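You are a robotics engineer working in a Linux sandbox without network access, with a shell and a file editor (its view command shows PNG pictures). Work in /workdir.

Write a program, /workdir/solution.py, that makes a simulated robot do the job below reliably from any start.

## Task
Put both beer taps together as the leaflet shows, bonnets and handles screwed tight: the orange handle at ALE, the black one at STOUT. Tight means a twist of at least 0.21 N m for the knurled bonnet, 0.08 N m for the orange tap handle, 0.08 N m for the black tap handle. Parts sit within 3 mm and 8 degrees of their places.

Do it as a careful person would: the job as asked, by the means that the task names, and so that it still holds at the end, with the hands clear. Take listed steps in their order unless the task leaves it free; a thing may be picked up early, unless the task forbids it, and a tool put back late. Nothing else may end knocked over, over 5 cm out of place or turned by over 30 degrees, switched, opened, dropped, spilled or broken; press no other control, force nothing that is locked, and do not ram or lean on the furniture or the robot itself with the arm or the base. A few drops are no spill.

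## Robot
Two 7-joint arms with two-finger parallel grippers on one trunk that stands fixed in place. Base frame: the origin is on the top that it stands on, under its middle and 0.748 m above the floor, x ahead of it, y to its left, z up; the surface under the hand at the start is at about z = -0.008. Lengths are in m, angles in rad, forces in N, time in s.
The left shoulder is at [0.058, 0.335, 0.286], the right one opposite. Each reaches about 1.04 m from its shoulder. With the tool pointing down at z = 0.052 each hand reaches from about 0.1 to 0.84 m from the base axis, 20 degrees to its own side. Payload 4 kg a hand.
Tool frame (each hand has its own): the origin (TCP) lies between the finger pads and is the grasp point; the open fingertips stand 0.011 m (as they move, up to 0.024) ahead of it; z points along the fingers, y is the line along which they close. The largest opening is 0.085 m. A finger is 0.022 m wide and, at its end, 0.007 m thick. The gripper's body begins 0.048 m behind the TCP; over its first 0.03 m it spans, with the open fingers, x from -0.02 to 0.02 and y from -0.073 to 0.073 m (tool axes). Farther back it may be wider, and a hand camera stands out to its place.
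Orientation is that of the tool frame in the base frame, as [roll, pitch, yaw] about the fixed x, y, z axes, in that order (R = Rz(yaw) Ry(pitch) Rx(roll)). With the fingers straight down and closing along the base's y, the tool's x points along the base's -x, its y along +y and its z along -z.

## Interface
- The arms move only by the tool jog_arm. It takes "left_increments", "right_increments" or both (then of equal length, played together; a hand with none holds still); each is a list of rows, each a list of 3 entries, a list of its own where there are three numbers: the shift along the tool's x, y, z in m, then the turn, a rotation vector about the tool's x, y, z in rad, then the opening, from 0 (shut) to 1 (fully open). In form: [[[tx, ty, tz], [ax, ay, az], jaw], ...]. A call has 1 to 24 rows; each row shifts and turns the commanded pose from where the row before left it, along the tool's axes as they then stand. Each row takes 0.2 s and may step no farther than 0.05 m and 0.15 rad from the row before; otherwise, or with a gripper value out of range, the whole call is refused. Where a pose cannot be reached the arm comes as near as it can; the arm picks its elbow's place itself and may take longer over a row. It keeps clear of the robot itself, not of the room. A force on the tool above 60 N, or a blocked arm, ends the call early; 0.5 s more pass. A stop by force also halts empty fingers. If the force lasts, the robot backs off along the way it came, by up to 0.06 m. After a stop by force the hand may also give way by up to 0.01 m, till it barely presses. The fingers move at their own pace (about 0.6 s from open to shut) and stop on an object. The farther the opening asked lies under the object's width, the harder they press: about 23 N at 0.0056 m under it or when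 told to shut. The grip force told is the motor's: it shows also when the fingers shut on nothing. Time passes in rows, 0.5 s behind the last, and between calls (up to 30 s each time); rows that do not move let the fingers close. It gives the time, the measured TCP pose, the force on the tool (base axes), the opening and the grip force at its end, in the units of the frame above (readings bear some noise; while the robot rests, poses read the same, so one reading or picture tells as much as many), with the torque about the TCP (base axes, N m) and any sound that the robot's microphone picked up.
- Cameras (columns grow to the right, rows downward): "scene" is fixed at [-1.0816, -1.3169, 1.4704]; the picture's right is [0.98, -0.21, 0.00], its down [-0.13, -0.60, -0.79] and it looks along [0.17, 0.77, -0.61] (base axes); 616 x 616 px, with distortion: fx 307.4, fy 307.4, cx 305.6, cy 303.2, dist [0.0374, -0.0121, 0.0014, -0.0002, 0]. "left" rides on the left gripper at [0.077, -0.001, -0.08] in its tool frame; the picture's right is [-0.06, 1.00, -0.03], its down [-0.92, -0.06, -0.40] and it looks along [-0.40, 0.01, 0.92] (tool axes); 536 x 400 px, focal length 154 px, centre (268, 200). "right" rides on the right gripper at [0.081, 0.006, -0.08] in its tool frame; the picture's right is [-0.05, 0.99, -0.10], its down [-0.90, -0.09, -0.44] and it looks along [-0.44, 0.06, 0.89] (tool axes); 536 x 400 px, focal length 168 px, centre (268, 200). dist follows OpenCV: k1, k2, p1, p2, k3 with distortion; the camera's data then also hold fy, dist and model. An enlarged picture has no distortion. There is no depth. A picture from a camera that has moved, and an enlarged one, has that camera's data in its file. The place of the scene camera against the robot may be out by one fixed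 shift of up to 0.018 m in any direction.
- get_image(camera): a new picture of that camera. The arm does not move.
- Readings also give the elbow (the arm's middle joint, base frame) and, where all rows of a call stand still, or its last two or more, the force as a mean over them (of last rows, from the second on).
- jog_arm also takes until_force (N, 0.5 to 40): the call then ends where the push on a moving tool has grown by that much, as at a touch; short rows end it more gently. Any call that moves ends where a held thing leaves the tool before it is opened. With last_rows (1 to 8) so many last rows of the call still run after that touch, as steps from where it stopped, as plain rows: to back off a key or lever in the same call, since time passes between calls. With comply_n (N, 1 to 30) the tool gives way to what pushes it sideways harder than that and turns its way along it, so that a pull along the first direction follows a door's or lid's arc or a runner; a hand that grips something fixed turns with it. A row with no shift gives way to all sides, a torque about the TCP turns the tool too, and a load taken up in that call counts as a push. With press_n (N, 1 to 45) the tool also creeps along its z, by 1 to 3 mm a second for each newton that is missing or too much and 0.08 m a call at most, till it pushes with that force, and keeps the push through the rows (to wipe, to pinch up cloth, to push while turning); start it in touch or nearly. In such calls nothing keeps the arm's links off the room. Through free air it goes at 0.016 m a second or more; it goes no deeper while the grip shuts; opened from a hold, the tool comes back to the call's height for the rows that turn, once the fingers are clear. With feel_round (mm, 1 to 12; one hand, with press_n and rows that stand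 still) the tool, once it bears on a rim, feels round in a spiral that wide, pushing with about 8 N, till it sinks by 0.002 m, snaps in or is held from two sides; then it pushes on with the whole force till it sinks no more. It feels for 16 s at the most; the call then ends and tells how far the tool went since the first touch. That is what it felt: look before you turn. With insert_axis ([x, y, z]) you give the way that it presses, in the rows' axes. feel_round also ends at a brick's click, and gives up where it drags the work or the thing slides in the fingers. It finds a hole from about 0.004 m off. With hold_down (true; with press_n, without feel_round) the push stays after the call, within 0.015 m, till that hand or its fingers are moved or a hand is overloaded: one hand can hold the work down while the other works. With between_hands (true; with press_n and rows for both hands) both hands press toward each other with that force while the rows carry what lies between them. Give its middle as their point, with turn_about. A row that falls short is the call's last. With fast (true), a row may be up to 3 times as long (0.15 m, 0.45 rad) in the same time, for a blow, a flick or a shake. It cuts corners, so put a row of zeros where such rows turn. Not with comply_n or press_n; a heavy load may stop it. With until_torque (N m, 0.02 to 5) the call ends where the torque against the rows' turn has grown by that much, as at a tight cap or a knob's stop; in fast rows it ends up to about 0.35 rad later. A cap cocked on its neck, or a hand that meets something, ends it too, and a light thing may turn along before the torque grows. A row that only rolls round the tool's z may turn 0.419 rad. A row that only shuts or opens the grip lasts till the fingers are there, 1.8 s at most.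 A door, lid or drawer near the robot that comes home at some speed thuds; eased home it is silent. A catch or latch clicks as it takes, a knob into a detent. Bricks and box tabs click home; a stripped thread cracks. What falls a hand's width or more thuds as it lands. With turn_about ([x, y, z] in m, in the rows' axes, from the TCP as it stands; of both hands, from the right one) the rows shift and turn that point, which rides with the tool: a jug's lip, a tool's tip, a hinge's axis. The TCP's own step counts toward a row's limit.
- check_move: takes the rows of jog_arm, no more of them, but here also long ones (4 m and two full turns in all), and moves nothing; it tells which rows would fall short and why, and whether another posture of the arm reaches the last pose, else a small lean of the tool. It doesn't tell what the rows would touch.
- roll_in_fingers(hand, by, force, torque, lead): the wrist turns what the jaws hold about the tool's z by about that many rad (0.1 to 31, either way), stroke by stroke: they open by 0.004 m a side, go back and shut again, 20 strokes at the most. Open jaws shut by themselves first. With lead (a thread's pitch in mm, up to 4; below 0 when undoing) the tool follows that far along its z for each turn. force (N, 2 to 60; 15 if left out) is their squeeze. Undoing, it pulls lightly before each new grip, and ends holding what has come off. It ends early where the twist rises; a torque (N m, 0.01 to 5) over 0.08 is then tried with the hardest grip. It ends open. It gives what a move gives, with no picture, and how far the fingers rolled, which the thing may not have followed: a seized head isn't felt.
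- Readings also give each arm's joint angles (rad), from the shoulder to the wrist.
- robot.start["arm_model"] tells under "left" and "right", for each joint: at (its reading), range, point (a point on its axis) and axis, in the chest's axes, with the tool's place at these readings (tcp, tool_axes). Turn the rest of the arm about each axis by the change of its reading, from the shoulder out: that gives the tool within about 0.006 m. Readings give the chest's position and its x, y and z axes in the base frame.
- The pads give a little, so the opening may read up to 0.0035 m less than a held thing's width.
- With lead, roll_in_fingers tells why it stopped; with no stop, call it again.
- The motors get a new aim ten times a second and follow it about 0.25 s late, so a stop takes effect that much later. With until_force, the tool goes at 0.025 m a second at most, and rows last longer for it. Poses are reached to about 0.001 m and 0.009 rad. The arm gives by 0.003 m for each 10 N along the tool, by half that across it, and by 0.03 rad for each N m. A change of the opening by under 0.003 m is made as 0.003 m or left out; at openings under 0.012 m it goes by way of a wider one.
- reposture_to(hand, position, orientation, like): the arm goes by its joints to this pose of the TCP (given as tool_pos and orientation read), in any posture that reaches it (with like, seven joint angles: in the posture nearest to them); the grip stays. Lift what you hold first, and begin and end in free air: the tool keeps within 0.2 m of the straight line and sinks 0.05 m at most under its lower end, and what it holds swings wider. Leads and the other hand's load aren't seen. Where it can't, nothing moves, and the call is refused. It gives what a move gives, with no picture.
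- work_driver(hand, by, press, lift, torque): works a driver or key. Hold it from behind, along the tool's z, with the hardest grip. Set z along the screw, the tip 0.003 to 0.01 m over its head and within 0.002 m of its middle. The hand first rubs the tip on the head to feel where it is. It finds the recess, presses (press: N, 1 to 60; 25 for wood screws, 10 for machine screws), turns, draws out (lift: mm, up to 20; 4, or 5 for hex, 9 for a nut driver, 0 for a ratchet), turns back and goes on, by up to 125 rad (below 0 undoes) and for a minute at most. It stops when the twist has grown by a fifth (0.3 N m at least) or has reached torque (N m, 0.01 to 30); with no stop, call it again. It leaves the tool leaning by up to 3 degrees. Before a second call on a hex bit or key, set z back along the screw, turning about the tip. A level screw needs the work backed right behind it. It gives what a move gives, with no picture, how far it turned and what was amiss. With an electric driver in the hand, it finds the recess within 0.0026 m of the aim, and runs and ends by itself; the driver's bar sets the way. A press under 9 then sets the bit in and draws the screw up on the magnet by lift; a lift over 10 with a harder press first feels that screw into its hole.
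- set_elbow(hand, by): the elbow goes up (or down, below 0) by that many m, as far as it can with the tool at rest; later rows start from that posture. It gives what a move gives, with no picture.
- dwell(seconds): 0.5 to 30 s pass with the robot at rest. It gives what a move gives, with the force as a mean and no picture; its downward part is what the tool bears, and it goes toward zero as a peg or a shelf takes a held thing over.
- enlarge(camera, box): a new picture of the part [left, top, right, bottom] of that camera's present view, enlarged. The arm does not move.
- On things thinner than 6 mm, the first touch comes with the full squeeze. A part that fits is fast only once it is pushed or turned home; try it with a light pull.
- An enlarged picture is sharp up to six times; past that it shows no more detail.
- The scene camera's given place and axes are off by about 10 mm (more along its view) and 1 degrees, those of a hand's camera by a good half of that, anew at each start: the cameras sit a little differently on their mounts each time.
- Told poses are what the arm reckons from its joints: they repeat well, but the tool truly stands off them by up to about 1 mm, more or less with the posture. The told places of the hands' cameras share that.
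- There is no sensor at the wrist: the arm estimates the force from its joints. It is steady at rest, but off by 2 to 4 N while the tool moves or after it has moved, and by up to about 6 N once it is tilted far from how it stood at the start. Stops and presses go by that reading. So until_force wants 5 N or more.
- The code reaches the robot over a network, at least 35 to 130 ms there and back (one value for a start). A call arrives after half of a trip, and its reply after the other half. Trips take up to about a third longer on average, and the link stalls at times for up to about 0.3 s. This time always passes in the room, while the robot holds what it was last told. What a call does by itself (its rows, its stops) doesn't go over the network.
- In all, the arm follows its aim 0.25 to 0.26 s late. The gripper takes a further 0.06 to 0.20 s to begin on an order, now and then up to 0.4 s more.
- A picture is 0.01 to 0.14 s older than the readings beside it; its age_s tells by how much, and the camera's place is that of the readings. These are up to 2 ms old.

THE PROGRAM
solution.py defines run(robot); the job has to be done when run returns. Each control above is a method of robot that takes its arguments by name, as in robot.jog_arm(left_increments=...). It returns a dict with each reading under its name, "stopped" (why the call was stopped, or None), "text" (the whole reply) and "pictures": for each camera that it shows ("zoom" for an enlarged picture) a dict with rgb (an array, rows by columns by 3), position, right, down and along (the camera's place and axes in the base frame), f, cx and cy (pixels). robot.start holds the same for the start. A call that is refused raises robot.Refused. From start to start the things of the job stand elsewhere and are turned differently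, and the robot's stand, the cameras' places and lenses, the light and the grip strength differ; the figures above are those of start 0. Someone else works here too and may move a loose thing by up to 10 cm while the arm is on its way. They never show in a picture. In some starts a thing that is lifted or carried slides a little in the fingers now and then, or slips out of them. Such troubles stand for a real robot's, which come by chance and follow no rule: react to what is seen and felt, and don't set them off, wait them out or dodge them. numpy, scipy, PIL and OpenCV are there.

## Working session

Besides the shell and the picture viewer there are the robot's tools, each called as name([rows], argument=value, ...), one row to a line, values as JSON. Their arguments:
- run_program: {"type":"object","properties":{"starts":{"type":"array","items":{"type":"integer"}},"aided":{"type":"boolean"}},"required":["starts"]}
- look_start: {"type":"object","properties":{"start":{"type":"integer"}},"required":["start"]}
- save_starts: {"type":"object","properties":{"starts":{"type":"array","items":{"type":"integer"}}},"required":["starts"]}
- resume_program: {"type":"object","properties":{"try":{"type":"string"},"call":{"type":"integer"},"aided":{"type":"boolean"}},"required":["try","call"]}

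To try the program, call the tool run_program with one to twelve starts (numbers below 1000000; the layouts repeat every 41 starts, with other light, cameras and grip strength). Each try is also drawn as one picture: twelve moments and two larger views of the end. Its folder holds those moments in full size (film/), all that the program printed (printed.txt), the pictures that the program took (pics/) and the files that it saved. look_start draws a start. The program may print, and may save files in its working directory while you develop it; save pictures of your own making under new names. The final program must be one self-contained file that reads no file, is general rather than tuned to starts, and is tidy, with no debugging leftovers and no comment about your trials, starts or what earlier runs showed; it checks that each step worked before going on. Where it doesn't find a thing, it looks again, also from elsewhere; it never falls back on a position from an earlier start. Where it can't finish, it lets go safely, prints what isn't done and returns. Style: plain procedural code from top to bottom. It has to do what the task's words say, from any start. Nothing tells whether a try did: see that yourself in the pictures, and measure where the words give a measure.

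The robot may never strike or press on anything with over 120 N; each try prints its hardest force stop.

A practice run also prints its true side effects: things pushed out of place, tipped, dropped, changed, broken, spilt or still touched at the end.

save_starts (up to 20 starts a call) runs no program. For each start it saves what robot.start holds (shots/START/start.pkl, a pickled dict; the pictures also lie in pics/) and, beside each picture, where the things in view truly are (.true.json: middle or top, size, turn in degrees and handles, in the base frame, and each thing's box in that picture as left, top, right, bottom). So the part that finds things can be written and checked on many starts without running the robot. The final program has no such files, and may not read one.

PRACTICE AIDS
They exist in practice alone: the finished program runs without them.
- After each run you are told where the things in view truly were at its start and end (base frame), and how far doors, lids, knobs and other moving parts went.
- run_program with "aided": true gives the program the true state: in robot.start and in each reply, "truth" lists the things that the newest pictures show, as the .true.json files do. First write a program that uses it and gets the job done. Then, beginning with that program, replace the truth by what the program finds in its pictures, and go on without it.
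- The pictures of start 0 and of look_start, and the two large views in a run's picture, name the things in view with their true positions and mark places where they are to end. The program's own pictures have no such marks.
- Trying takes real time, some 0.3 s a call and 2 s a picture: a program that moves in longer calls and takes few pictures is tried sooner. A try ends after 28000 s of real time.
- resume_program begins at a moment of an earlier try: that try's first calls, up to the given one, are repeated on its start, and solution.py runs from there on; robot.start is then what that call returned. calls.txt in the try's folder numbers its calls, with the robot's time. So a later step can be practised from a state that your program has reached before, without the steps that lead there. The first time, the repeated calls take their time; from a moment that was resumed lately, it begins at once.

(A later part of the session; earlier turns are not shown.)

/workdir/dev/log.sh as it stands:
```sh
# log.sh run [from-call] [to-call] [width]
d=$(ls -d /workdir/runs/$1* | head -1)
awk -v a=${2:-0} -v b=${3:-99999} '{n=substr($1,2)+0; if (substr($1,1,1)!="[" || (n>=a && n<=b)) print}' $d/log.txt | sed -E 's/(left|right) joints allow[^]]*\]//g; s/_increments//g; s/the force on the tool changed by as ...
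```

run_program(starts=[42,49,71,80], aided=true)

```text
start 42: the program ran to its end; ended at 118 s after 97 calls; force stops 0; side effects: none; picture: runs/020_start42/film.png
truly, at the start (base frame, m): brass collar middle [0.316, -0.096, 0.001], turned 175.0 degrees; tap lever middle [0.297, -0.249, 0.035], turned 97.0 degrees; bearing washer middle [0.233, -0.246, 0.026], turned -83.0 degrees; orange tap handle middle [0.39, -0.272, 0.009], turned -138.0 degrees; knurled bonnet middle [0.224, -0.194, 0.01], turned 64.0 degrees; black tap handle middle [0.165, 0.061, 0.009], turned 94.0 degrees; tap leaflet middle [0.537, -0.114, 0.125], turned -94.0 degrees; drying board middle [0.271, -0.3, 0.012], turned -83.0 degrees
truly, at the end (base frame, m): tap lever middle [0.15, 0.212, 0.035], turned -95.0 degrees; bearing washer middle [0.09, 0.234, 0.026], turned -91.0 degrees; brass collar middle [0.316, -0.096, 0.001], turned 175.0 degrees; tap lever middle [0.297, -0.249, 0.035], turned 97.0 degrees; bearing washer middle [0.233, -0.246, 0.026], turned -83.0 degrees; brass collar middle [0.089, -0.128, 0.001], turned 12.0 degrees; knurled bonnet middle [0.079, 0.17, 0.024], turned -24.0 degrees; orange tap handle middle [0.39, -0.272, 0.009], turned -138.0 degrees; knurled bonnet middle [0.224, -0.194, 0.01], turned 64.0 degrees; black tap handle middle [0.165, 0.061, 0.009], turned 94.0 degrees; drying board middle [0.271, -0.3, 0.012], turned -83.0 degrees; tap leaflet middle [0.537, -0.114, 0.125], turned -94.0 degrees; drying board middle [0.111, 0.171, 0.012], turned -100.0 degrees

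start 49: the program ran to its end; ended at 119 s after 101 calls; force stops 0; side effects: none; picture: runs/020_start49/film.png
truly, at the start (base frame, m): tap lever middle [0.283, 0.372, 0.035], turned 89.0 degrees; bearing washer middle [0.225, 0.383, 0.027], turned 86.0 degrees; brass collar middle [0.468, 0.314, 0.004], turned -114.0 degrees; tap lever middle [0.225, -0.115, 0.035], turned -84.0 degrees; bearing washer middle [0.166, -0.118, 0.027], turned 112.0 degrees; brass collar middle [0.401, -0.222, 0.004], turned 77.0 degrees; knurled bonnet middle [0.228, 0.328, 0.025], turned -115.0 degrees; orange tap handle middle [0.288, -0.208, 0.022], turned 42.0 degrees; knurled bonnet middle [0.101, -0.157, 0.007], turned -68.0 degrees; black tap handle middle [0.324, 0.194, 0.014], turned 130.0 degrees; tap leaflet middle [0.586, 0.115, 0.13], turned -100.0 degrees; drying board middle [0.205, -0.164, 0.014], turned -78.0 degrees; drying board middle [0.253, 0.328, 0.014], turned -91.0 degrees
truly, at the end (base frame, m): tap lever middle [0.283, 0.372, 0.035], turned 89.0 degrees; bearing washer middle [0.225, 0.383, 0.027], turned 86.0 degrees; brass collar middle [0.468, 0.314, 0.004], turned -114.0 degrees; tap lever middle [0.225, -0.115, 0.035], turned -84.0 degrees; bearing washer middle [0.166, -0.118, 0.027], turned 112.0 degrees; brass collar middle [0.401, -0.222, 0.004], turned 77.0 degrees; knurled bonnet middle [0.228, 0.328, 0.025], turned -115.0 degrees; orange tap handle middle [0.288, -0.208, 0.022], turned 42.0 degrees; knurled bonnet middle [0.101, -0.157, 0.007], turned -68.0 degrees; black tap handle middle [0.324, 0.194, 0.014], turned 130.0 degrees; tap leaflet middle [0.586, 0.115, 0.13], turned -100.0 degrees; drying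 board middle [0.253, 0.328, 0.014], turned -91.0 degrees; drying board middle [0.205, -0.164, 0.014], turned -78.0 degrees

start 71: the program ran to its end; ended at 118 s after 101 calls; force stops 0; side effects: none; picture: runs/020_start71/film.png
truly, at the start (base frame, m): tap lever middle [0.278, 0.306, 0.033], turned 96.0 degrees; bearing washer middle [0.217, 0.311, 0.025], turned -73.0 degrees; brass collar middle [0.259, 0.007, 0.006], turned -128.0 degrees; tap lever middle [0.254, -0.216, 0.033], turned 86.0 degrees; knurled bonnet middle [0.215, 0.238, 0.023], turned 78.0 degrees; orange tap handle middle [0.417, -0.306, 0.008], turned 2.0 degrees; knurled bonnet middle [0.246, -0.14, 0.007], turned -67.0 degrees; black tap handle middle [0.287, 0.128, 0.019], turned -147.0 degrees; tap leaflet middle [0.607, 0.051, 0.133], turned -94.0 degrees; drying board middle [0.253, 0.258, 0.011], turned -84.0 degrees; drying board middle [0.221, -0.26, 0.011], turned -94.0 degrees
truly, at the end (base frame, m): tap lever middle [0.278, 0.306, 0.033], turned 96.0 degrees; bearing washer middle [0.217, 0.311, 0.025], turned -73.0 degrees; brass collar middle [0.259, 0.007, 0.006], turned -128.0 degrees; tap lever middle [0.254, -0.216, 0.033], turned 86.0 degrees; bearing washer middle [0.194, -0.202, 0.025], turned -90.0 degrees; brass collar middle [0.17, -0.28, 0.019], turned 50.0 degrees; knurled bonnet middle [0.215, 0.238, 0.023], turned 78.0 degrees; orange tap handle middle [0.417, -0.306, 0.008], turned 2.0 degrees; knurled bonnet middle [0.246, -0.14, 0.007], turned -67.0 degrees; black tap handle middle [0.287, 0.128, 0.019], turned -147.0 degrees; drying board middle [0.221, -0.26, 0.011], turned -94.0 degrees; drying board middle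 [0.253, 0.258, 0.011], turned -84.0 degrees; tap leaflet middle [0.607, 0.051, 0.133], turned -94.0 degrees

start 80: the program ran to its end; ended at 74 s after 61 calls; force stops 0; side effects: none; picture: runs/020_start80/film.png
truly, at the start (base frame, m): tap lever middle [0.24, 0.03, 0.029], turned -171.0 degrees; bearing washer middle [0.239, -0.029, 0.02], turned 24.0 degrees; brass collar middle [0.647, -0.064, -0.003], turned 129.0 degrees; tap lever middle [0.74, 0.094, 0.029], turned -148.0 degrees; bearing washer middle [0.763, 0.04, 0.02], turned -163.0 degrees; brass collar middle [0.166, 0.131, -0.003], turned 106.0 degrees; knurled bonnet middle [0.277, 0.021, 0.018], turned -141.0 degrees; orange tap handle middle [0.129, -0.06, 0.004], turned -127.0 degrees; knurled bonnet middle [0.289, 0.085, 0.001], turned 48.0 degrees; black tap handle middle [0.701, -0.095, 0.004], turned -63.0 degrees; tap leaflet middle [0.462, -0.282, 0.128], turned -178.0 degrees; drying board middle [0.288, 0.008, 0.007], turned 9.0 degrees
truly, at the end (base frame, m): tap lever middle [0.24, 0.03, 0.029], turned -171.0 degrees; bearing washer middle [0.239, -0.029, 0.02], turned 24.0 degrees; brass collar middle [0.166, 0.131, -0.003], turned 106.0 degrees; knurled bonnet middle [0.277, 0.021, 0.018], turned -141.0 degrees; orange tap handle middle [0.129, -0.06, 0.004], turned -127.0 degrees; knurled bonnet middle [0.289, 0.085, 0.001], turned 48.0 degrees; black tap handle middle [0.701, -0.095, 0.004], turned -63.0 degrees; tap leaflet middle [0.462, -0.282, 0.128], turned -178.0 degrees
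Traceback (most recent call last):
  File "solution.py", line 951, in run
    test(job)
    ~~~~^^^^^
  File "solution.py", line 982, in test
    log(show(label), label.misfit, compose(invert(arm.lens.told), arm.lens.pose)[0] * 1000)
        ~~~~^^^^^^^
  File "solution.py", line 938, in show
    a = t.pose[1]
        ^^^^^^
AttributeError: 'NoneType' object has no attribute 'pose'
```

```bash
cd /workdir; for d in $(ls runs | tail -4); do echo == $d; sh dev/log.sh $d 0 9999 250 | grep -v "  \. .*| *$"; done
```

```text
== 020_start42
[6 12 cpu0]   . reposture_to {'hand': 'right', 'position': [0.31, -0.33, 0.7], 'like': [0.0, -0.402, 0.0, 1.075, -0.0, 1.683, -0.0], 'orientation': [3.142, -0.785, 0.0]} p [0.3098, -0.3304, 0.7007] F [-0.9, 1.9, -3.7] M [0.14, -0.67, -0.25] gap 0.085
[7 20 cpu0]   . reposture_to {'hand': 'left', 'position': [0.33, 0.22, 0.39], 'like': [0.387, -0.054, -0.0, 1.645, 0.0, 1.55, 0.0], 'orientation': [3.142, 0.0, -0.387]} p [0.3299, 0.2203, 0.3898] F [1.8, -1.7, 0.2] M [0.25, 0.22, 0.16] gap 0.0851 0.1
[7 20 cpu0] parked True False True
[15 27 cpu1] label p [ 138.6 -102.8    0. ] z [-0.  0.  1.] yaw 5.9 size 1.065 score 0.00 seen 0.0 1
[15 27 cpu2] leaflet p [ 539.1 -114.    -5. ] z [-0.  0.  1.] yaw -3.5 size 0.966 score 0.67 seen 2.6 [([0.537, -0.114, 0.125], -4.0, 0.9553990610328638)]
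[30 47 cpu4] label p [ 137.2 -103.4    1.7] z [0. 0. 1.] yaw 6.1 size 1.055 score 0.00 seen 0.0 0.4993412881691107 [-1.0868 -2.3373  1.0633]
[32 51 cpu4] station [ 0.3361 -0.0823  0.0017] True [ 0.3361 -0.0823  0.4117] [ 0.  0. -1.]
[38 56 cpu4] station [0.0835 0.2127 0.0017] True [0.0835 0.2127 0.4117] [ 0.  0. -1.]
[44 60 cpu4] station [0.3023 0.2359 0.0017] True [0.3023 0.2359 0.4117] [ 0.  0. -1.]
[54 66 cpu5] True neck p [201.3 -35.3  90.9] z [-0. -0.  1.] yaw 6.1 size 1.055 score 0.67 seen 2.0 [67.2477 57.7966 84.5474]
[57 73 cpu5]   . reposture_to {'hand': 'left', 'position': [0.31, 0.33, 0.7], 'like': [-0.0, -0.402, -0.0, 1.075, 0.0, 1.683, 0.0], 'orientation': [3.142, -0.785, 0.0]} p [0.3097, 0.3298, 0.7003] F [2.5, 2.6, -2.1] M [-0.1, -0.04, -0.32] gap 0.0851 0
[58 76 cpu5]   . reposture_to {'hand': 'right', 'position': [0.33, -0.22, 0.39], 'like': [0.387, -0.054, 0.0, 1.645, -0.0, 1.55, -0.0], 'orientation': [3.142, 0.0, 0.387]} p [0.3299, -0.22, 0.3898] F [0.7, -2.4, 0.8] M [0.27, 0.06, 0.26] gap 0.0851 0
[73 96 cpu7] label p [ 137.3 -103.1   -5.7] z [0. 0. 1.] yaw 6.0 size 1.055 score 0.00 seen 0.0 0.3719865885044117 [-0.4197  0.2349 -4.0334]
[75 100 cpu7] station [ 0.1174 -0.1052 -0.0057] True [ 0.1174 -0.1052  0.4043] [ 0.  0. -1.]
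[81 104 cpu7] station [ 0.3697 -0.4004 -0.0057] True [ 0.3697 -0.4004  0.4043] [ 0.  0. -1.]
[87 108 cpu7] station [ 0.1509 -0.4235 -0.0057] True [ 0.1509 -0.4235  0.4043] [ 0.  0. -1.]
[97 118 cpu7] True neck p [ 214.1 -156.5   83.8] z [-0. -0.  1.] yaw 6.0 size 1.055 score 0.63 seen 2.0 [ 67.1402 -57.9377  84.8347]
[97 118 cpu7] CHECKPOINT 97 end
== 020_start49
[6 12 cpu0]   . reposture_to {'hand': 'right', 'position': [0.31, -0.33, 0.7], 'like': [0.0, -0.402, 0.0, 1.075, -0.0, 1.683, -0.0], 'orientation': [3.142, -0.785, 0.0]} p [0.3106, -0.3299, 0.6996] F [0.6, -0.1, 1.0] M [0.01, -0.1, 0.48] gap 0.0851 0
[10 22 cpu0]   . reposture_to {'hand': 'left', 'position': [0.33, 0.22, 0.39], 'like': [0.387, -0.054, -0.0, 1.645, 0.0, 1.55, 0.0], 'orientation': [3.142, 0.0, -0.387]} p [0.3298, 0.22, 0.3903] F [-0.3, -0.1, -0.6] M [0.08, -0.12, -0.07] gap 0.0851 
[10 22 cpu0] parked True True True
[18 29 cpu1] label p [260.4  69.3  -0. ] z [0. 0. 1.] yaw -6.1 size 0.971 score 0.00 seen 0.0 1
[18 29 cpu2] leaflet p [591.3 119.   -5. ] z [0. 0. 1.] yaw -8.9 size 0.980 score 0.57 seen 1.7 [([0.586, 0.115, 0.13], -10.0, 0.9718309859154929)]
[33 50 cpu4] label p [261.4  66.7  -2.6] z [0. 0. 1.] yaw -6.6 size 0.975 score 0.00 seen 0.0 0.20342489015124868 [-5.2241 -1.0402  2.3703]
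[35 54 cpu4] station [ 0.2416  0.069  -0.0026] True [0.2416 0.069  0.4074] [ 0.  0. -1.]
[41 58 cpu4] station [ 0.4969  0.3616 -0.0026] True [0.4969 0.3616 0.4074] [ 0.  0. -1.]
[47 62 cpu5] station [ 0.2783  0.3869 -0.0026] True [0.2783 0.3869 0.4074] [ 0.  0. -1.]
[57 68 cpu5] True neck p [333.  115.9  80.1] z [-0. -0.  1.] yaw -6.6 size 0.975 score 0.71 seen 2.0 [67.0863 58.5651 84.726 ]
[60 76 cpu5]   . reposture_to {'hand': 'left', 'position': [0.31, 0.33, 0.7], 'like': [-0.0, -0.402, -0.0, 1.075, 0.0, 1.683, 0.0], 'orientation': [3.142, -0.785, 0.0]} p [0.3098, 0.3297, 0.7008] F [1.7, 2.6, -3.6] M [-0.28, -0.12, -0.28] gap 0.0851 
[61 78 cpu5]   . reposture_to {'hand': 'right', 'position': [0.33, -0.22, 0.39], 'like': [0.387, -0.054, 0.0, 1.645, -0.0, 1.55, -0.0], 'orientation': [3.142, 0.0, 0.387]} p [0.3297, -0.2194, 0.3893] F [0.1, -0.8, 1.7] M [0.32, 0.15, 0.25] gap 0.0851
[77 101 cpu7] label p [262.1  66.9   3.7] z [0. 0. 1.] yaw -6.6 size 0.976 score 0.00 seen 0.0 0.4195823013983383 [-0.8649  0.9638 -1.1842]
[79 105 cpu7] station [0.4608 0.0438 0.0037] True [0.4608 0.0438 0.4137] [ 0.  0. -1.]
[85 109 cpu7] station [ 0.2053 -0.2486  0.0037] True [ 0.2053 -0.2486  0.4137] [ 0.  0. -1.]
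[91 113 cpu7] station [ 0.4238 -0.274   0.0037] True [ 0.4238 -0.274   0.4137] [ 0.  0. -1.]
[101 119 cpu8] True neck p [320.5   3.1  86.3] z [0. 0. 1.] yaw -6.6 size 0.976 score 0.71 seen 2.0 [ 67.0054 -58.0049  84.6698]
[101 119 cpu8] CHECKPOINT 101 end
== 020_start71
[6 12 cpu0]   . reposture_to {'hand': 'right', 'position': [0.31, -0.33, 0.7], 'like': [0.0, -0.402, 0.0, 1.075, -0.0, 1.683, -0.0], 'orientation': [3.142, -0.785, 0.0]} p [0.3096, -0.3302, 0.7002] F [1.0, 1.7, -1.8] M [-0.22, 0.29, -0.25] gap 0.0851
[10 22 cpu0]   . reposture_to {'hand': 'left', 'position': [0.33, 0.22, 0.39], 'like': [0.387, -0.054, -0.0, 1.645, 0.0, 1.55, 0.0], 'orientation': [3.142, 0.0, -0.387]} p [0.3305, 0.2198, 0.3898] F [0.2, 0.2, 1.7] M [0.22, 0.02, 0.22] gap 0.0851 0.0
[10 22 cpu0] parked True True True
[18 29 cpu1] label p [221.8 -16.3   0. ] z [-0.  0.  1.] yaw -0.4 size 1.022 score 0.00 seen 0.0 1
[18 29 cpu2] leaflet p [610.9  56.6  -5. ] z [-0.  0.  1.] yaw -4.2 size 1.021 score 0.75 seen 1.8 [([0.607, 0.051, 0.133], -4.0, 1.0211267605633803)]
[33 49 cpu4] label p [221.3 -18.1   2.6] z [0. 0. 1.] yaw -0.8 size 1.019 score 0.00 seen 0.0 0.4140490050238049 [-4.705   4.8469 -2.0266]
[35 52 cpu4] station [ 0.2013 -0.0178  0.0026] True [ 0.2013 -0.0178  0.4126] [ 0.  0. -1.]
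[41 57 cpu4] station [0.4254 0.2993 0.0026] True [0.4254 0.2993 0.4126] [ 0.  0. -1.]
[47 60 cpu5] station [0.2055 0.3022 0.0026] True [0.2055 0.3022 0.4126] [ 0.  0. -1.]
[57 66 cpu5] True neck p [290.7  40.2  89.7] z [-0. -0.  1.] yaw -0.8 size 1.019 score 0.67 seen 2.0 [67.3377 58.0027 85.3854]
[60 76 cpu5]   . reposture_to {'hand': 'left', 'position': [0.31, 0.33, 0.7], 'like': [-0.0, -0.402, -0.0, 1.075, 0.0, 1.683, 0.0], 'orientation': [3.142, -0.785, 0.0]} p [0.3099, 0.3297, 0.7004] F [0.8, -2.5, -0.6] M [0.34, -0.05, 0.01] gap 0.0851 0
[61 78 cpu5]   . reposture_to {'hand': 'right', 'position': [0.33, -0.22, 0.39], 'like': [0.387, -0.054, 0.0, 1.645, -0.0, 1.55, -0.0], 'orientation': [3.142, 0.0, 0.387]} p [0.3296, -0.2201, 0.3896] F [0.7, -0.3, 0.2] M [0.04, 0.25, 0.08] gap 0.0851
[77 100 cpu7] label p [221.1 -18.5  -8.8] z [0. 0. 1.] yaw -0.8 size 1.021 score 0.00 seen 0.0 0.4518864948420903 [-4.8729 -7.534   0.6005]
[79 104 cpu7] station [ 0.421  -0.0212 -0.0088] True [ 0.421  -0.0212  0.4012] [ 0.  0. -1.]
[85 108 cpu7] station [ 0.1968 -0.3382 -0.0088] True [ 0.1968 -0.3382  0.4012] [ 0.  0. -1.]
[91 112 cpu7] station [ 0.4168 -0.3411 -0.0088] True [ 0.4168 -0.3411  0.4012] [ 0.  0. -1.]
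[101 118 cpu7] True neck p [288.7 -78.7  76.9] z [-0. -0.  1.] yaw -0.8 size 1.021 score 0.67 seen 2.0 [ 67.0108 -58.0641  83.9075]
[101 118 cpu8] CHECKPOINT 101 end
== 020_start80
[6 11 cpu0]   . reposture_to {'hand': 'right', 'position': [0.31, -0.33, 0.7], 'like': [0.0, -0.402, 0.0, 1.075, -0.0, 1.683, -0.0], 'orientation': [3.142, -0.785, 0.0]} p [0.3094, -0.3304, 0.7005] F [0.3, 0.7, -0.4] M [-0.21, -0.27, -0.17] gap 0.085
[10 19 cpu0]   . reposture_to {'hand': 'left', 'position': [0.33, 0.22, 0.39], 'like': [0.387, -0.054, -0.0, 1.645, 0.0, 1.55, 0.0], 'orientation': [3.142, 0.0, -0.387]} p [0.3299, 0.2199, 0.3903] F [-1.4, -1.1, 0.5] M [0.13, -0.32, 0.22] gap 0.0851 
[10 19 cpu0] parked True True True
[18 26 cpu1] label p [503.6  93.   -0. ] z [ 0. -0.  1.] yaw -87.9 size 0.939 score 0.00 seen 0.0 1
[18 26 cpu2] leaflet p [ 467.9 -276.8   -5. ] z [ 0. -0.  1.] yaw -89.6 size 1.002 score 0.48 seen 2.0 [([0.462, -0.282, 0.128], -88.0, 1.0093896713615023)]
[33 46 cpu3] label p [500.8  96.2 -10.6] z [0. 0. 1.] yaw -87.3 size 0.972 score 0.00 seen 0.0 0.3252096092815021 [ -1.2832  -6.1982 -11.137 ]
[35 51 cpu4] station [ 0.1803  0.101  -0.0106] True [0.1803 0.101  0.3994] [ 0.  0. -1.]
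[41 55 cpu4] station [ 0.4999  0.1162 -0.0106] True [0.4999 0.1162 0.3994] [ 0.  0. -1.]
[47 59 cpu4] station [ 0.8195  0.1314 -0.0106] True [0.8195 0.1314 0.3994] [ 0.3317 -0.0867 -0.9394]
[57 65 cpu4] True neck p [560.2  33.9  71.5] z [-0. -0.  1.] yaw -87.3 size 0.972 score 0.74 seen 2.0 [66.953  57.926  84.4231]
[61 74 cpu4]   . reposture_to {'hand': 'right', 'position': [0.33, -0.22, 0.39], 'like': [0.387, -0.054, 0.0, 1.645, -0.0, 1.55, -0.0], 'orientation': [3.142, 0.0, 0.387]} p [0.3303, -0.2195, 0.3899] F [0.2, 0.2, 1.1] M [-0.08, -0.06, 0.16] gap 0.085
[61 74 cpu75] Traceback (most recent call last):
  File "solution.py", line 951, in run
    test(job)
    ~~~~^^^^^
  File "solution.py", line 982, in test
    log(show(label), label.misfit, compose(invert(arm.lens.told), arm.lens.pose)[0] * 1000)
        ~~~~^^^^^^^
  File "solution.py", line 938, in show
    a = t.pose[1]
        ^^^^^^
AttributeError: 'NoneType' object has no attribute 'pose'

[61 74 cpu75] CHECKPOINT 61 end
```

```bash
cd /workdir && ls -la . src dev && wc -l src/*.py && cat src/a_head.py src/b_shapes.py
```

```text
.:
total 4500
drwxr-xr-x  9 agent agent    4096 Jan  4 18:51 .
drwxr-xr-x 22 root  root     4096 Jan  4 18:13 ..
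drwx------  3 agent agent    4096 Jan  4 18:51 .config
drwxr-xr-x  2 agent agent    4096 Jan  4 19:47 dev
drwxr-xr-x  2 agent agent    4096 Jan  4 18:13 pics
drwxr-xr-x 26 agent agent    4096 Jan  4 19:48 runs
drwxr-xr-x 42 agent agent    4096 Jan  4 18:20 shots
-rw-r--r--  1 agent agent   45961 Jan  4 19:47 solution.py
drwxr-xr-x  2 agent agent    4096 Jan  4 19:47 src
drwxr-xr-x  3 agent agent    4096 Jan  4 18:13 start0
-rw-r--r--  1 agent agent     709 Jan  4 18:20 tab.py
-rw-r--r--  1 agent agent 2922314 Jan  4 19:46 v.png
-rw-r--r--  1 agent agent 1587763 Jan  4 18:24 v2.png

dev:
total 152
drwxr-xr-x 2 agent agent  4096 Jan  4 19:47 .
drwxr-xr-x 9 agent agent  4096 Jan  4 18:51 ..
-rw-r--r-- 1 agent agent   299 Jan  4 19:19 _left.py
-rw-r--r-- 1 agent agent 11513 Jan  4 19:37 _state.py
-rw-r--r-- 1 agent agent   194 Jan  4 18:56 build.sh
-rw-r--r-- 1 agent agent  1214 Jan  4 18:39 c1.py
-rw-r--r-- 1 agent agent  2333 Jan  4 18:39 c2.py
-rw-r--r-- 1 agent agent  1585 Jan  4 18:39 c3.py
-rw-r--r-- 1 agent agent  2109 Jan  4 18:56 e1.py
-rw-r--r-- 1 agent agent  1582 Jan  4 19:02 e2.py
-rw-r--r-- 1 agent agent  1510 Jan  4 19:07 e3.py
-rw-r--r-- 1 agent agent   799 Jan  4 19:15 e4.py
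-rw-r--r-- 1 agent agent  1618 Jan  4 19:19 e5.py
-rw-r--r-- 1 agent agent  3216 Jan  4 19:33 e6.py
-rw-r--r-- 1 agent agent   858 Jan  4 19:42 e7.py
-rw-r--r-- 1 agent agent  2595 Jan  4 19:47 e8.py
-rw-r--r-- 1 agent agent   809 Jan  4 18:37 g.py
-rw-r--r-- 1 agent agent   576 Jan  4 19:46 lab.py
-rw-r--r-- 1 agent agent  3368 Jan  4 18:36 lib0.py
-rw-r--r-- 1 agent agent   351 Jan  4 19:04 log.sh
-rw-r--r-- 1 agent agent   558 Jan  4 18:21 mos.py
-rw-r--r-- 1 agent agent  4548 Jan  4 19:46 off.py
-rw-r--r-- 1 agent agent   520 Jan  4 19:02 pics.py
-rw-r--r-- 1 agent agent   886 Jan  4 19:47 q.py
-rw-r--r-- 1 agent agent  3467 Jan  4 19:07 spy.py
-rw-r--r-- 1 agent agent   277 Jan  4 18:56 state.py
-rw-r--r-- 1 agent agent  1255 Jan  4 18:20 t1.py
-rw-r--r-- 1 agent agent  1245 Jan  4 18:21 t2.py
-rw-r--r-- 1 agent agent  2125 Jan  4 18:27 t3.py
-rw-r--r-- 1 agent agent  4441 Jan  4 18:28 t4.py
-rw-r--r-- 1 agent agent   822 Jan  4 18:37 t5.py
-rw-r--r-- 1 agent agent  2121 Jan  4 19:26 tune.py
-rw-r--r-- 1 agent agent   618 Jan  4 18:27 util.py
-rw-r--r-- 1 agent agent  1831 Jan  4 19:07 x0.py

src:
total 56
drwxr-xr-x 2 agent agent  4096 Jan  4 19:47 .
drwxr-xr-x 9 agent agent  4096 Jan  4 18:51 ..
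-rw-r--r-- 1 agent agent  4062 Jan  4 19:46 a_head.py
-rw-r--r-- 1 agent agent  8127 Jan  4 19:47 b_shapes.py
-rw-r--r-- 1 agent agent 10364 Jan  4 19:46 c_arms.py
-rw-r--r-- 1 agent agent  7100 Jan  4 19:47 d_vision.py
-rw-r--r-- 1 agent agent  3827 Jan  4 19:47 e_look.py
-rw-r--r-- 1 agent agent  2649 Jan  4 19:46 f_find.py
-rw-r--r-- 1 agent agent  3124 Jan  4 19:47 g_scene.py
-rw-r--r-- 1 agent agent   646 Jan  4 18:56 y_job.py
  118 src/a_head.py
  164 src/b_shapes.py
  253 src/c_arms.py
  157 src/d_vision.py
   75 src/e_look.py
   53 src/f_find.py
   56 src/g_scene.py
   15 src/y_job.py
  891 total
"""Puts two beer taps together: levers, washers, bonnets, collars, then handles.

Things are found by fitting their outlines to the edges in the hand cameras'
pictures. Lengths are in m unless a table says mm; a pose is (position, axes).
"""
from types import SimpleNamespace as Record

import cv2
import numpy as np
from scipy.fft import fft2, ifft2
from scipy.optimize import least_squares
from scipy.spatial.transform import Rotation

MM = 0.001
X, Y, Z = np.eye(3)
HANDS = ("left", "right")
SIDE = {"left": 1, "right": -1}
OTHER = {"left": "right", "right": "left"}
DOWN = np.diag([-1.0, 1.0, -1.0])
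WIDEST = 0.085


# ---------------------------------------------------------------- geometry

def unit(v):
    return v / np.maximum(np.linalg.norm(v, axis=-1, keepdims=True), 1e-12)


def length(v):
    return np.linalg.norm(v, axis=-1)


def turn(vector):
    return Rotation.from_rotvec(vector).as_matrix()


def turn_between(axes, other):
    """The rotation vector, in the first axes, that leads to the other axes."""
    return Rotation.from_matrix(axes.T @ other).as_rotvec()


def angle(a, b):
    return np.arctan2(length(np.cross(a, b)), np.sum(a * b, axis=-1))


def angle_about(axis, a, b):
    return np.arctan2(np.sum(np.cross(a, b) * axis, axis=-1), np.sum(a * b, axis=-1))


def swing(a, b):
    """The shortest rotation from one direction to another."""
    axis = np.cross(a, b)
    if length(axis) < 1e-9:
        axis = np.cross(a, X if abs(a[0]) < 0.9 else Y)
    return turn(unit(axis) * angle(a, b))


def compose(a, b):
    return a[0] + a[1] @ b[0], a[1] @ b[1]


def invert(a):
    return -a[1].T @ a[0], a[1].T


def shifted(pose, by):
    return pose[0] + by, pose[1]


def box(pose, low, high, size=MM):
    """A solid is (middle, axes, half sizes, whether it is a cylinder)."""
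    low, high = np.array(low) * size, np.array(high) * size
    return pose[0] + pose[1] @ (low + high) / 2, pose[1], np.abs(high - low) / 2, False


def rod(pose, start, end, radius, size=MM):
    a, b = (pose[0] + pose[1] @ np.array(p) * size for p in (start, end))
    half = np.array([radius * size, radius * size, length(b - a) / 2])
    return (a + b) / 2, swing(Z, unit(b - a)), half, True


def distance(solids, points):
    """Signed distance from each point to the nearest solid, up to 0.09 m."""
    flat = points.reshape(-1, 3).astype(np.float32)
    best = np.full(len(flat), 0.09, np.float32)
    for middle, axes, half, is_round in solids:
        extent = np.abs(axes) @ half + 0.09
        near = np.flatnonzero(np.abs(flat[:, 1] - middle[1]) < extent[1])
        for k in (0, 2):
            near = near[np.abs(flat[near, k] - middle[k]) < extent[k]]
        local = np.abs((flat[near] - middle) @ axes)
        out = local - half
        if is_round:
            out[:, 0] = np.hypot(local[:, 0], local[:, 1]) - half[0]
            out[:, 1] = -1
        found = length(np.maximum(out, 0)) + np.minimum(out.max(axis=1), 0)
        best[near] = np.minimum(best[near], found)
    return best.reshape(points.shape[:-1])


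def hidden(solids, eye, points):
    """For each point, whether a solid lies between it and the eye."""
    if not solids:
        return np.zeros(len(points), bool)
    middle, axes, half, is_round = (np.array(column) for column in zip(*solids))
    start = np.einsum("si,sij->sj", eye - middle, axes)[:, None]
    ray = (points - eye) @ axes + 1e-12
    a, b = (-half[:, None] - start) / ray, (half[:, None] - start) / ray
    enter, leave = np.minimum(a, b).max(axis=2), np.maximum(a, b).min(axis=2)
    square = np.sum(ray[..., :2] ** 2, axis=2)
    nearest = -np.sum(ray[..., :2] * start[..., :2], axis=2) / square
    chord = nearest ** 2 - (np.sum(start[..., :2] ** 2, axis=2) - half[:, :1] ** 2) / square
    chord = np.where(is_round[:, None], np.sqrt(np.maximum(chord, 0)), np.inf)
    enter, leave = np.maximum(enter, nearest - chord), np.minimum(leave, nearest + chord)
    short_of = 1 - 3 * MM / length(points - eye)
    return np.any((enter > 0) & (enter < np.minimum(leave, short_of)), axis=0)


# ---------------------------------------------------------------- shapes, in mm

# Cross sections (radius, height) of the turned parts, about their middles, as fitted.
BALL = [(6.8 * np.sin(a), -11.5 + 6.8 * np.cos(a)) for a in np.linspace(0.61, 2.6, 7)]
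HANDLE = [(0.1, 52.5), (6.2, 52.5), (12.9, 43.2), (13.3, 41.5), (13.1, 30.0), (8.6, -24.0),
          (9.5, -35.2), (9.4, -35.22), (9.4, -52.5), (4.1, -52.5)]
SECTION = {
    "lever": [(0.1, 30.0), (3.0, 30.0), (3.9, 28.7), *BALL, (0.1, -18.3)],
    "washer": [(4.45, -2.5), (4.45, 2.5), (9.87, 2.5), (9.87, -2.5)],
    "bonnet": [(4.85, 5.0), (4.85, 8.5), (14.2, 8.5), (14.75, 6.2), (14.75, -8.5),
               (10.2, -8.5), (10.2, 5.0)],
    "collar": [(4.45, -5.0), (4.45, 5.0), (9.07, 5.0), (9.07, -5.0)],
    "orange handle": HANDLE,
    "black handle": HANDLE,
}
HALF_HEIGHT = {kind: max(z for _, z in section) for kind, section in SECTION.items()}
HANDLES = ("orange handle", "black handle")

# The stand's axes: origin in the middle of its label, x toward the back plate.
PLATE = 5.0
NECKS = np.array([(67.3, 58.0, 84.7), (67.3, -58.0, 84.7)])

# A drying board's axes: origin in the middle of its top, x along its length.
BOARD = 18.0
BOARD_SEAT = {"lever": np.array([-45.0, 30.0, 18.6]), "washer": np.array([-55.0, -30.0, 10.0])}

BASE = np.zeros(3), np.eye(3)
ROBOT_BODY = [rod(BASE, (0, 0, -20), (0, 0, 55), 55), box(BASE, (-120, -35, 40), (72, 35, 80)),
              rod(BASE, (0, 0, 60), (-150, 0, 720), 32), box(BASE, (-180, -70, 720), (-30, 70, 880)),
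              *(rod(BASE, (60, y, -20), (60, y, 345), 60) for y in (330, -330))]


def rectangle(x0, x1, y0, y1, z, step=3.0):
    """Points and tangents along a level rectangle's sides, short of the corners."""
    corners = np.array([(x0, y0, z), (x1, y0, z), (x1, y1, z), (x0, y1, z)], float)
    return joined([line(a, b, step, 4.0) for a, b in zip(corners, np.roll(corners, -1, axis=0))])


def line(a, b, step, inset=0.0):
    a, b = np.array(a, float), np.array(b, float)
    along = np.linspace(inset, length(b - a) - inset, max(int(length(b - a) / step), 2))
    return a + along[:, None] * unit(b - a), np.tile(unit(b - a), (len(along), 1))


def circle(radius, height, count=48):
    around = np.arange(count) * 2 * np.pi / count
    cos, sin = np.cos(around)[:, None], np.sin(around)[:, None]
    return radius * (cos * X + sin * Y) + height * Z, cos * Y - sin * X


def joined(curves):
    return tuple(np.vstack(column) for column in zip(*curves))


def turned_outline(section, eye):
    """The rims and flanks of a turned part that show from the eye."""
    corners = np.array(section)
    sides = np.roll(corners, -1, axis=0) - corners
    normals = unit(sides[:, ::-1] * [-1, 1])
    step = max(1.0, np.ptp(corners[:, 1]) / 55)
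    away, bearing = np.hypot(eye[0], eye[1]) + 1e-6, np.arctan2(eye[1], eye[0])
    curves = []
    for k, (radius, height) in enumerate(corners):
        faces = [n for n in (normals[k - 1], normals[k]) if n[0] > -0.5]
        if normals[k - 1] @ normals[k] < 0.85 and radius > 1:
            points, tangents = circle(radius, height, max(int(5 * radius / step), 28))
            outward = (points[:, :2] @ eye[:2]) / radius - radius
            shows = np.any([n[0] * outward + n[1] * (eye[2] - height) > 0 for n in faces], axis=0)
            curves.append((points[shows], tangents[shows]))
        if normals[k, 0] > 0.3:
            cos = (radius - normals[k, 1] / normals[k, 0] * (eye[2] - height)) / away
            count = round(length(sides[k]) / step * away / length(eye))
            if abs(cos) < 0.97 and count:
                flank = corners[k] + (np.arange(count)[:, None] + 0.5) / count * sides[k]
                for around in (bearing - np.arccos(cos), bearing + np.arccos(cos)):
                    plane = np.array([(np.cos(around), np.sin(around), 0), Z])
                    curves.append((flank @ plane, np.tile(unit(sides[k]) @ plane, (count, 1))))
    return joined(curves)


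def outline(kind, eye):
    """Points and tangents of the edges that a thing shows to an eye, in its own axes."""
    if kind == "label":
        return joined([rectangle(-12.5, 12.5, y, y + 75.8, 0, 2) for y in (-96, 20.2)])
    if kind == "stand":
        return joined([rectangle(-17, 137, -108.5, 108.5, 0), rectangle(118.5, 127.5, -100, 100, 88)])
    if kind == "board":
        return rectangle(-85, 85, -60, 60, 0)
    if kind == "leaflet":
        corners = [(-98, -213, 0), (-98, 213, 0), (57, 213, 268), (57, -213, 268)]
        return joined([line(a, b, 10, 8) for a, b in zip(corners, np.roll(corners, -1, axis=0))])
    if kind == "neck":
        return joined([circle(9.75, 0), circle(7.12, 0)])
    return turned_outline(SECTION[kind], eye)


def solids_of(thing):
    """The room that a thing takes up."""
    boxes, rods = [], []
    if thing.kind == "leaflet":
        sheet = compose(thing.pose, (-98 * thing.size * X, turn(0.524 * Y)))
        wall = box(thing.pose, (75, -1500, -100), (300, 1500, 1500))
        return [box(sheet, (-1, -215, 0), (50, 215, 311), thing.size), wall,
                box(thing.pose, (-30, -215, 0), (98, 215, 115), thing.size)]
    if thing.kind == "stand":
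        boxes = [((-17, -108.5, -PLATE), (137, 108.5, 0)), ((118.5, -100, 0), (127.5, 100, 88))]
        for x, y, z in NECKS:
            rods += [((44, y, 62), (118, y, 62), 13), ((97, y, 62), (118, y, 62), 18),
                     ((110, y, 62), (118, y, 62), 22), ((x, y, 62), (x, y, z), 10),
                     ((54, y, 52), (35, y, 35), 6), ((35, y, 38), (34, y, 12), 6)]
    elif thing.kind == "board":
        boxes = [((-85, -60, -BOARD), (85, 60, 0))]
        rods = [((40, 30, 0), (40, 30, 12), 3.6), ((-55, -30, 0), (-55, -30, 7.4), 7)]
    elif thing.kind == "lever":
        boxes = [((-6, -2, -30), (6, 2, -15))]
        rods = [((0, 0, -6), (0, 0, 30), 4), ((0, 0, -15), (0, 0, -7), 6.6)]
    elif thing.kind in HANDLES:
        rods = [((0, 0, -52.5), (0, 0, -12), 9.3), ((0, 0, -12), (0, 0, 15), 11.2),
                ((0, 0, 15), (0, 0, 51), 13.3)]
    else:
        half = HALF_HEIGHT[thing.kind]
        rods = [((0, 0, -half), (0, 0, half), max(r for r, _ in SECTION[thing.kind]))]
    return ([box(thing.pose, *corners, thing.size) for corners in boxes]
            + [rod(thing.pose, *ends, thing.size) for ends in rods])


def fingertip(gap):
    """How far the fingertips stand ahead of the TCP."""
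    return np.interp(gap, [0, 0.017, 0.034, 0.043, 0.06, 0.085],
                     [0.024, 0.0242, 0.0231, 0.0221, 0.0191, 0.0112])


def finger_boxes(gap):
    face, tip = gap / 2 / MM, fingertip(gap) / MM
    one = [((-11, face, tip - 38), (11, face + 7, tip)),
           ((-9, face + 7, tip - 38), (9, face + 14, tip - 7)),
           ((-16, face, tip - 55), (16, face + 20, tip - 38)),
           ((-12, face + 20, tip - 55), (12, face + 35, tip - 44)),
           ((-20, face, -48), (20, face / 2 + 55, tip - 55))]
    return [np.array(corners) * [1, side, 1] for corners in one for side in (1, -1)]


HAND_BOXES = [((-20, -70, -92), (20, 70, -48)), ((37, -22, -122), (108, 22, -68)),
              ((-56, -20, -116), (-30, 20, -74)), ((35, -48, -162), (78, 48, -132))]


def hand_solids(pose, gap):
    return ([box(pose, *corners) for corners in finger_boxes(gap) + HAND_BOXES]
            + [rod(pose, (0, 0, -92), (0, 0, -350), 45)])


def hand_balls(gap):
    """Balls (x, y, z, radius), in m and tool axes, that cover the hand."""
    balls = [np.array([(0, 0, z, 44) for z in range(-125, -300, -30)] + [(0, 0, -310, 62)])]
    for k, corners in enumerate(finger_boxes(gap) + HAND_BOXES):
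        step, radius = (5.6, 0) if k < 4 else (12, 1) if k < 8 else (20, 4)
        ticks = [np.linspace(a, b, int(abs(b - a) / step) + 2) for a, b in zip(*corners)]
        grid = np.stack(np.meshgrid(*ticks), axis=-1).reshape(-1, 3)
        on_face = np.isclose(grid, corners[0]) | np.isclose(grid, corners[1])
        grid = grid[(on_face.sum(axis=1) > 1) | np.isclose(grid[:, 2], corners[1][2])]
        balls.append(np.column_stack([grid, np.full(len(grid), radius)]))
    return np.vstack(balls) * MM
```

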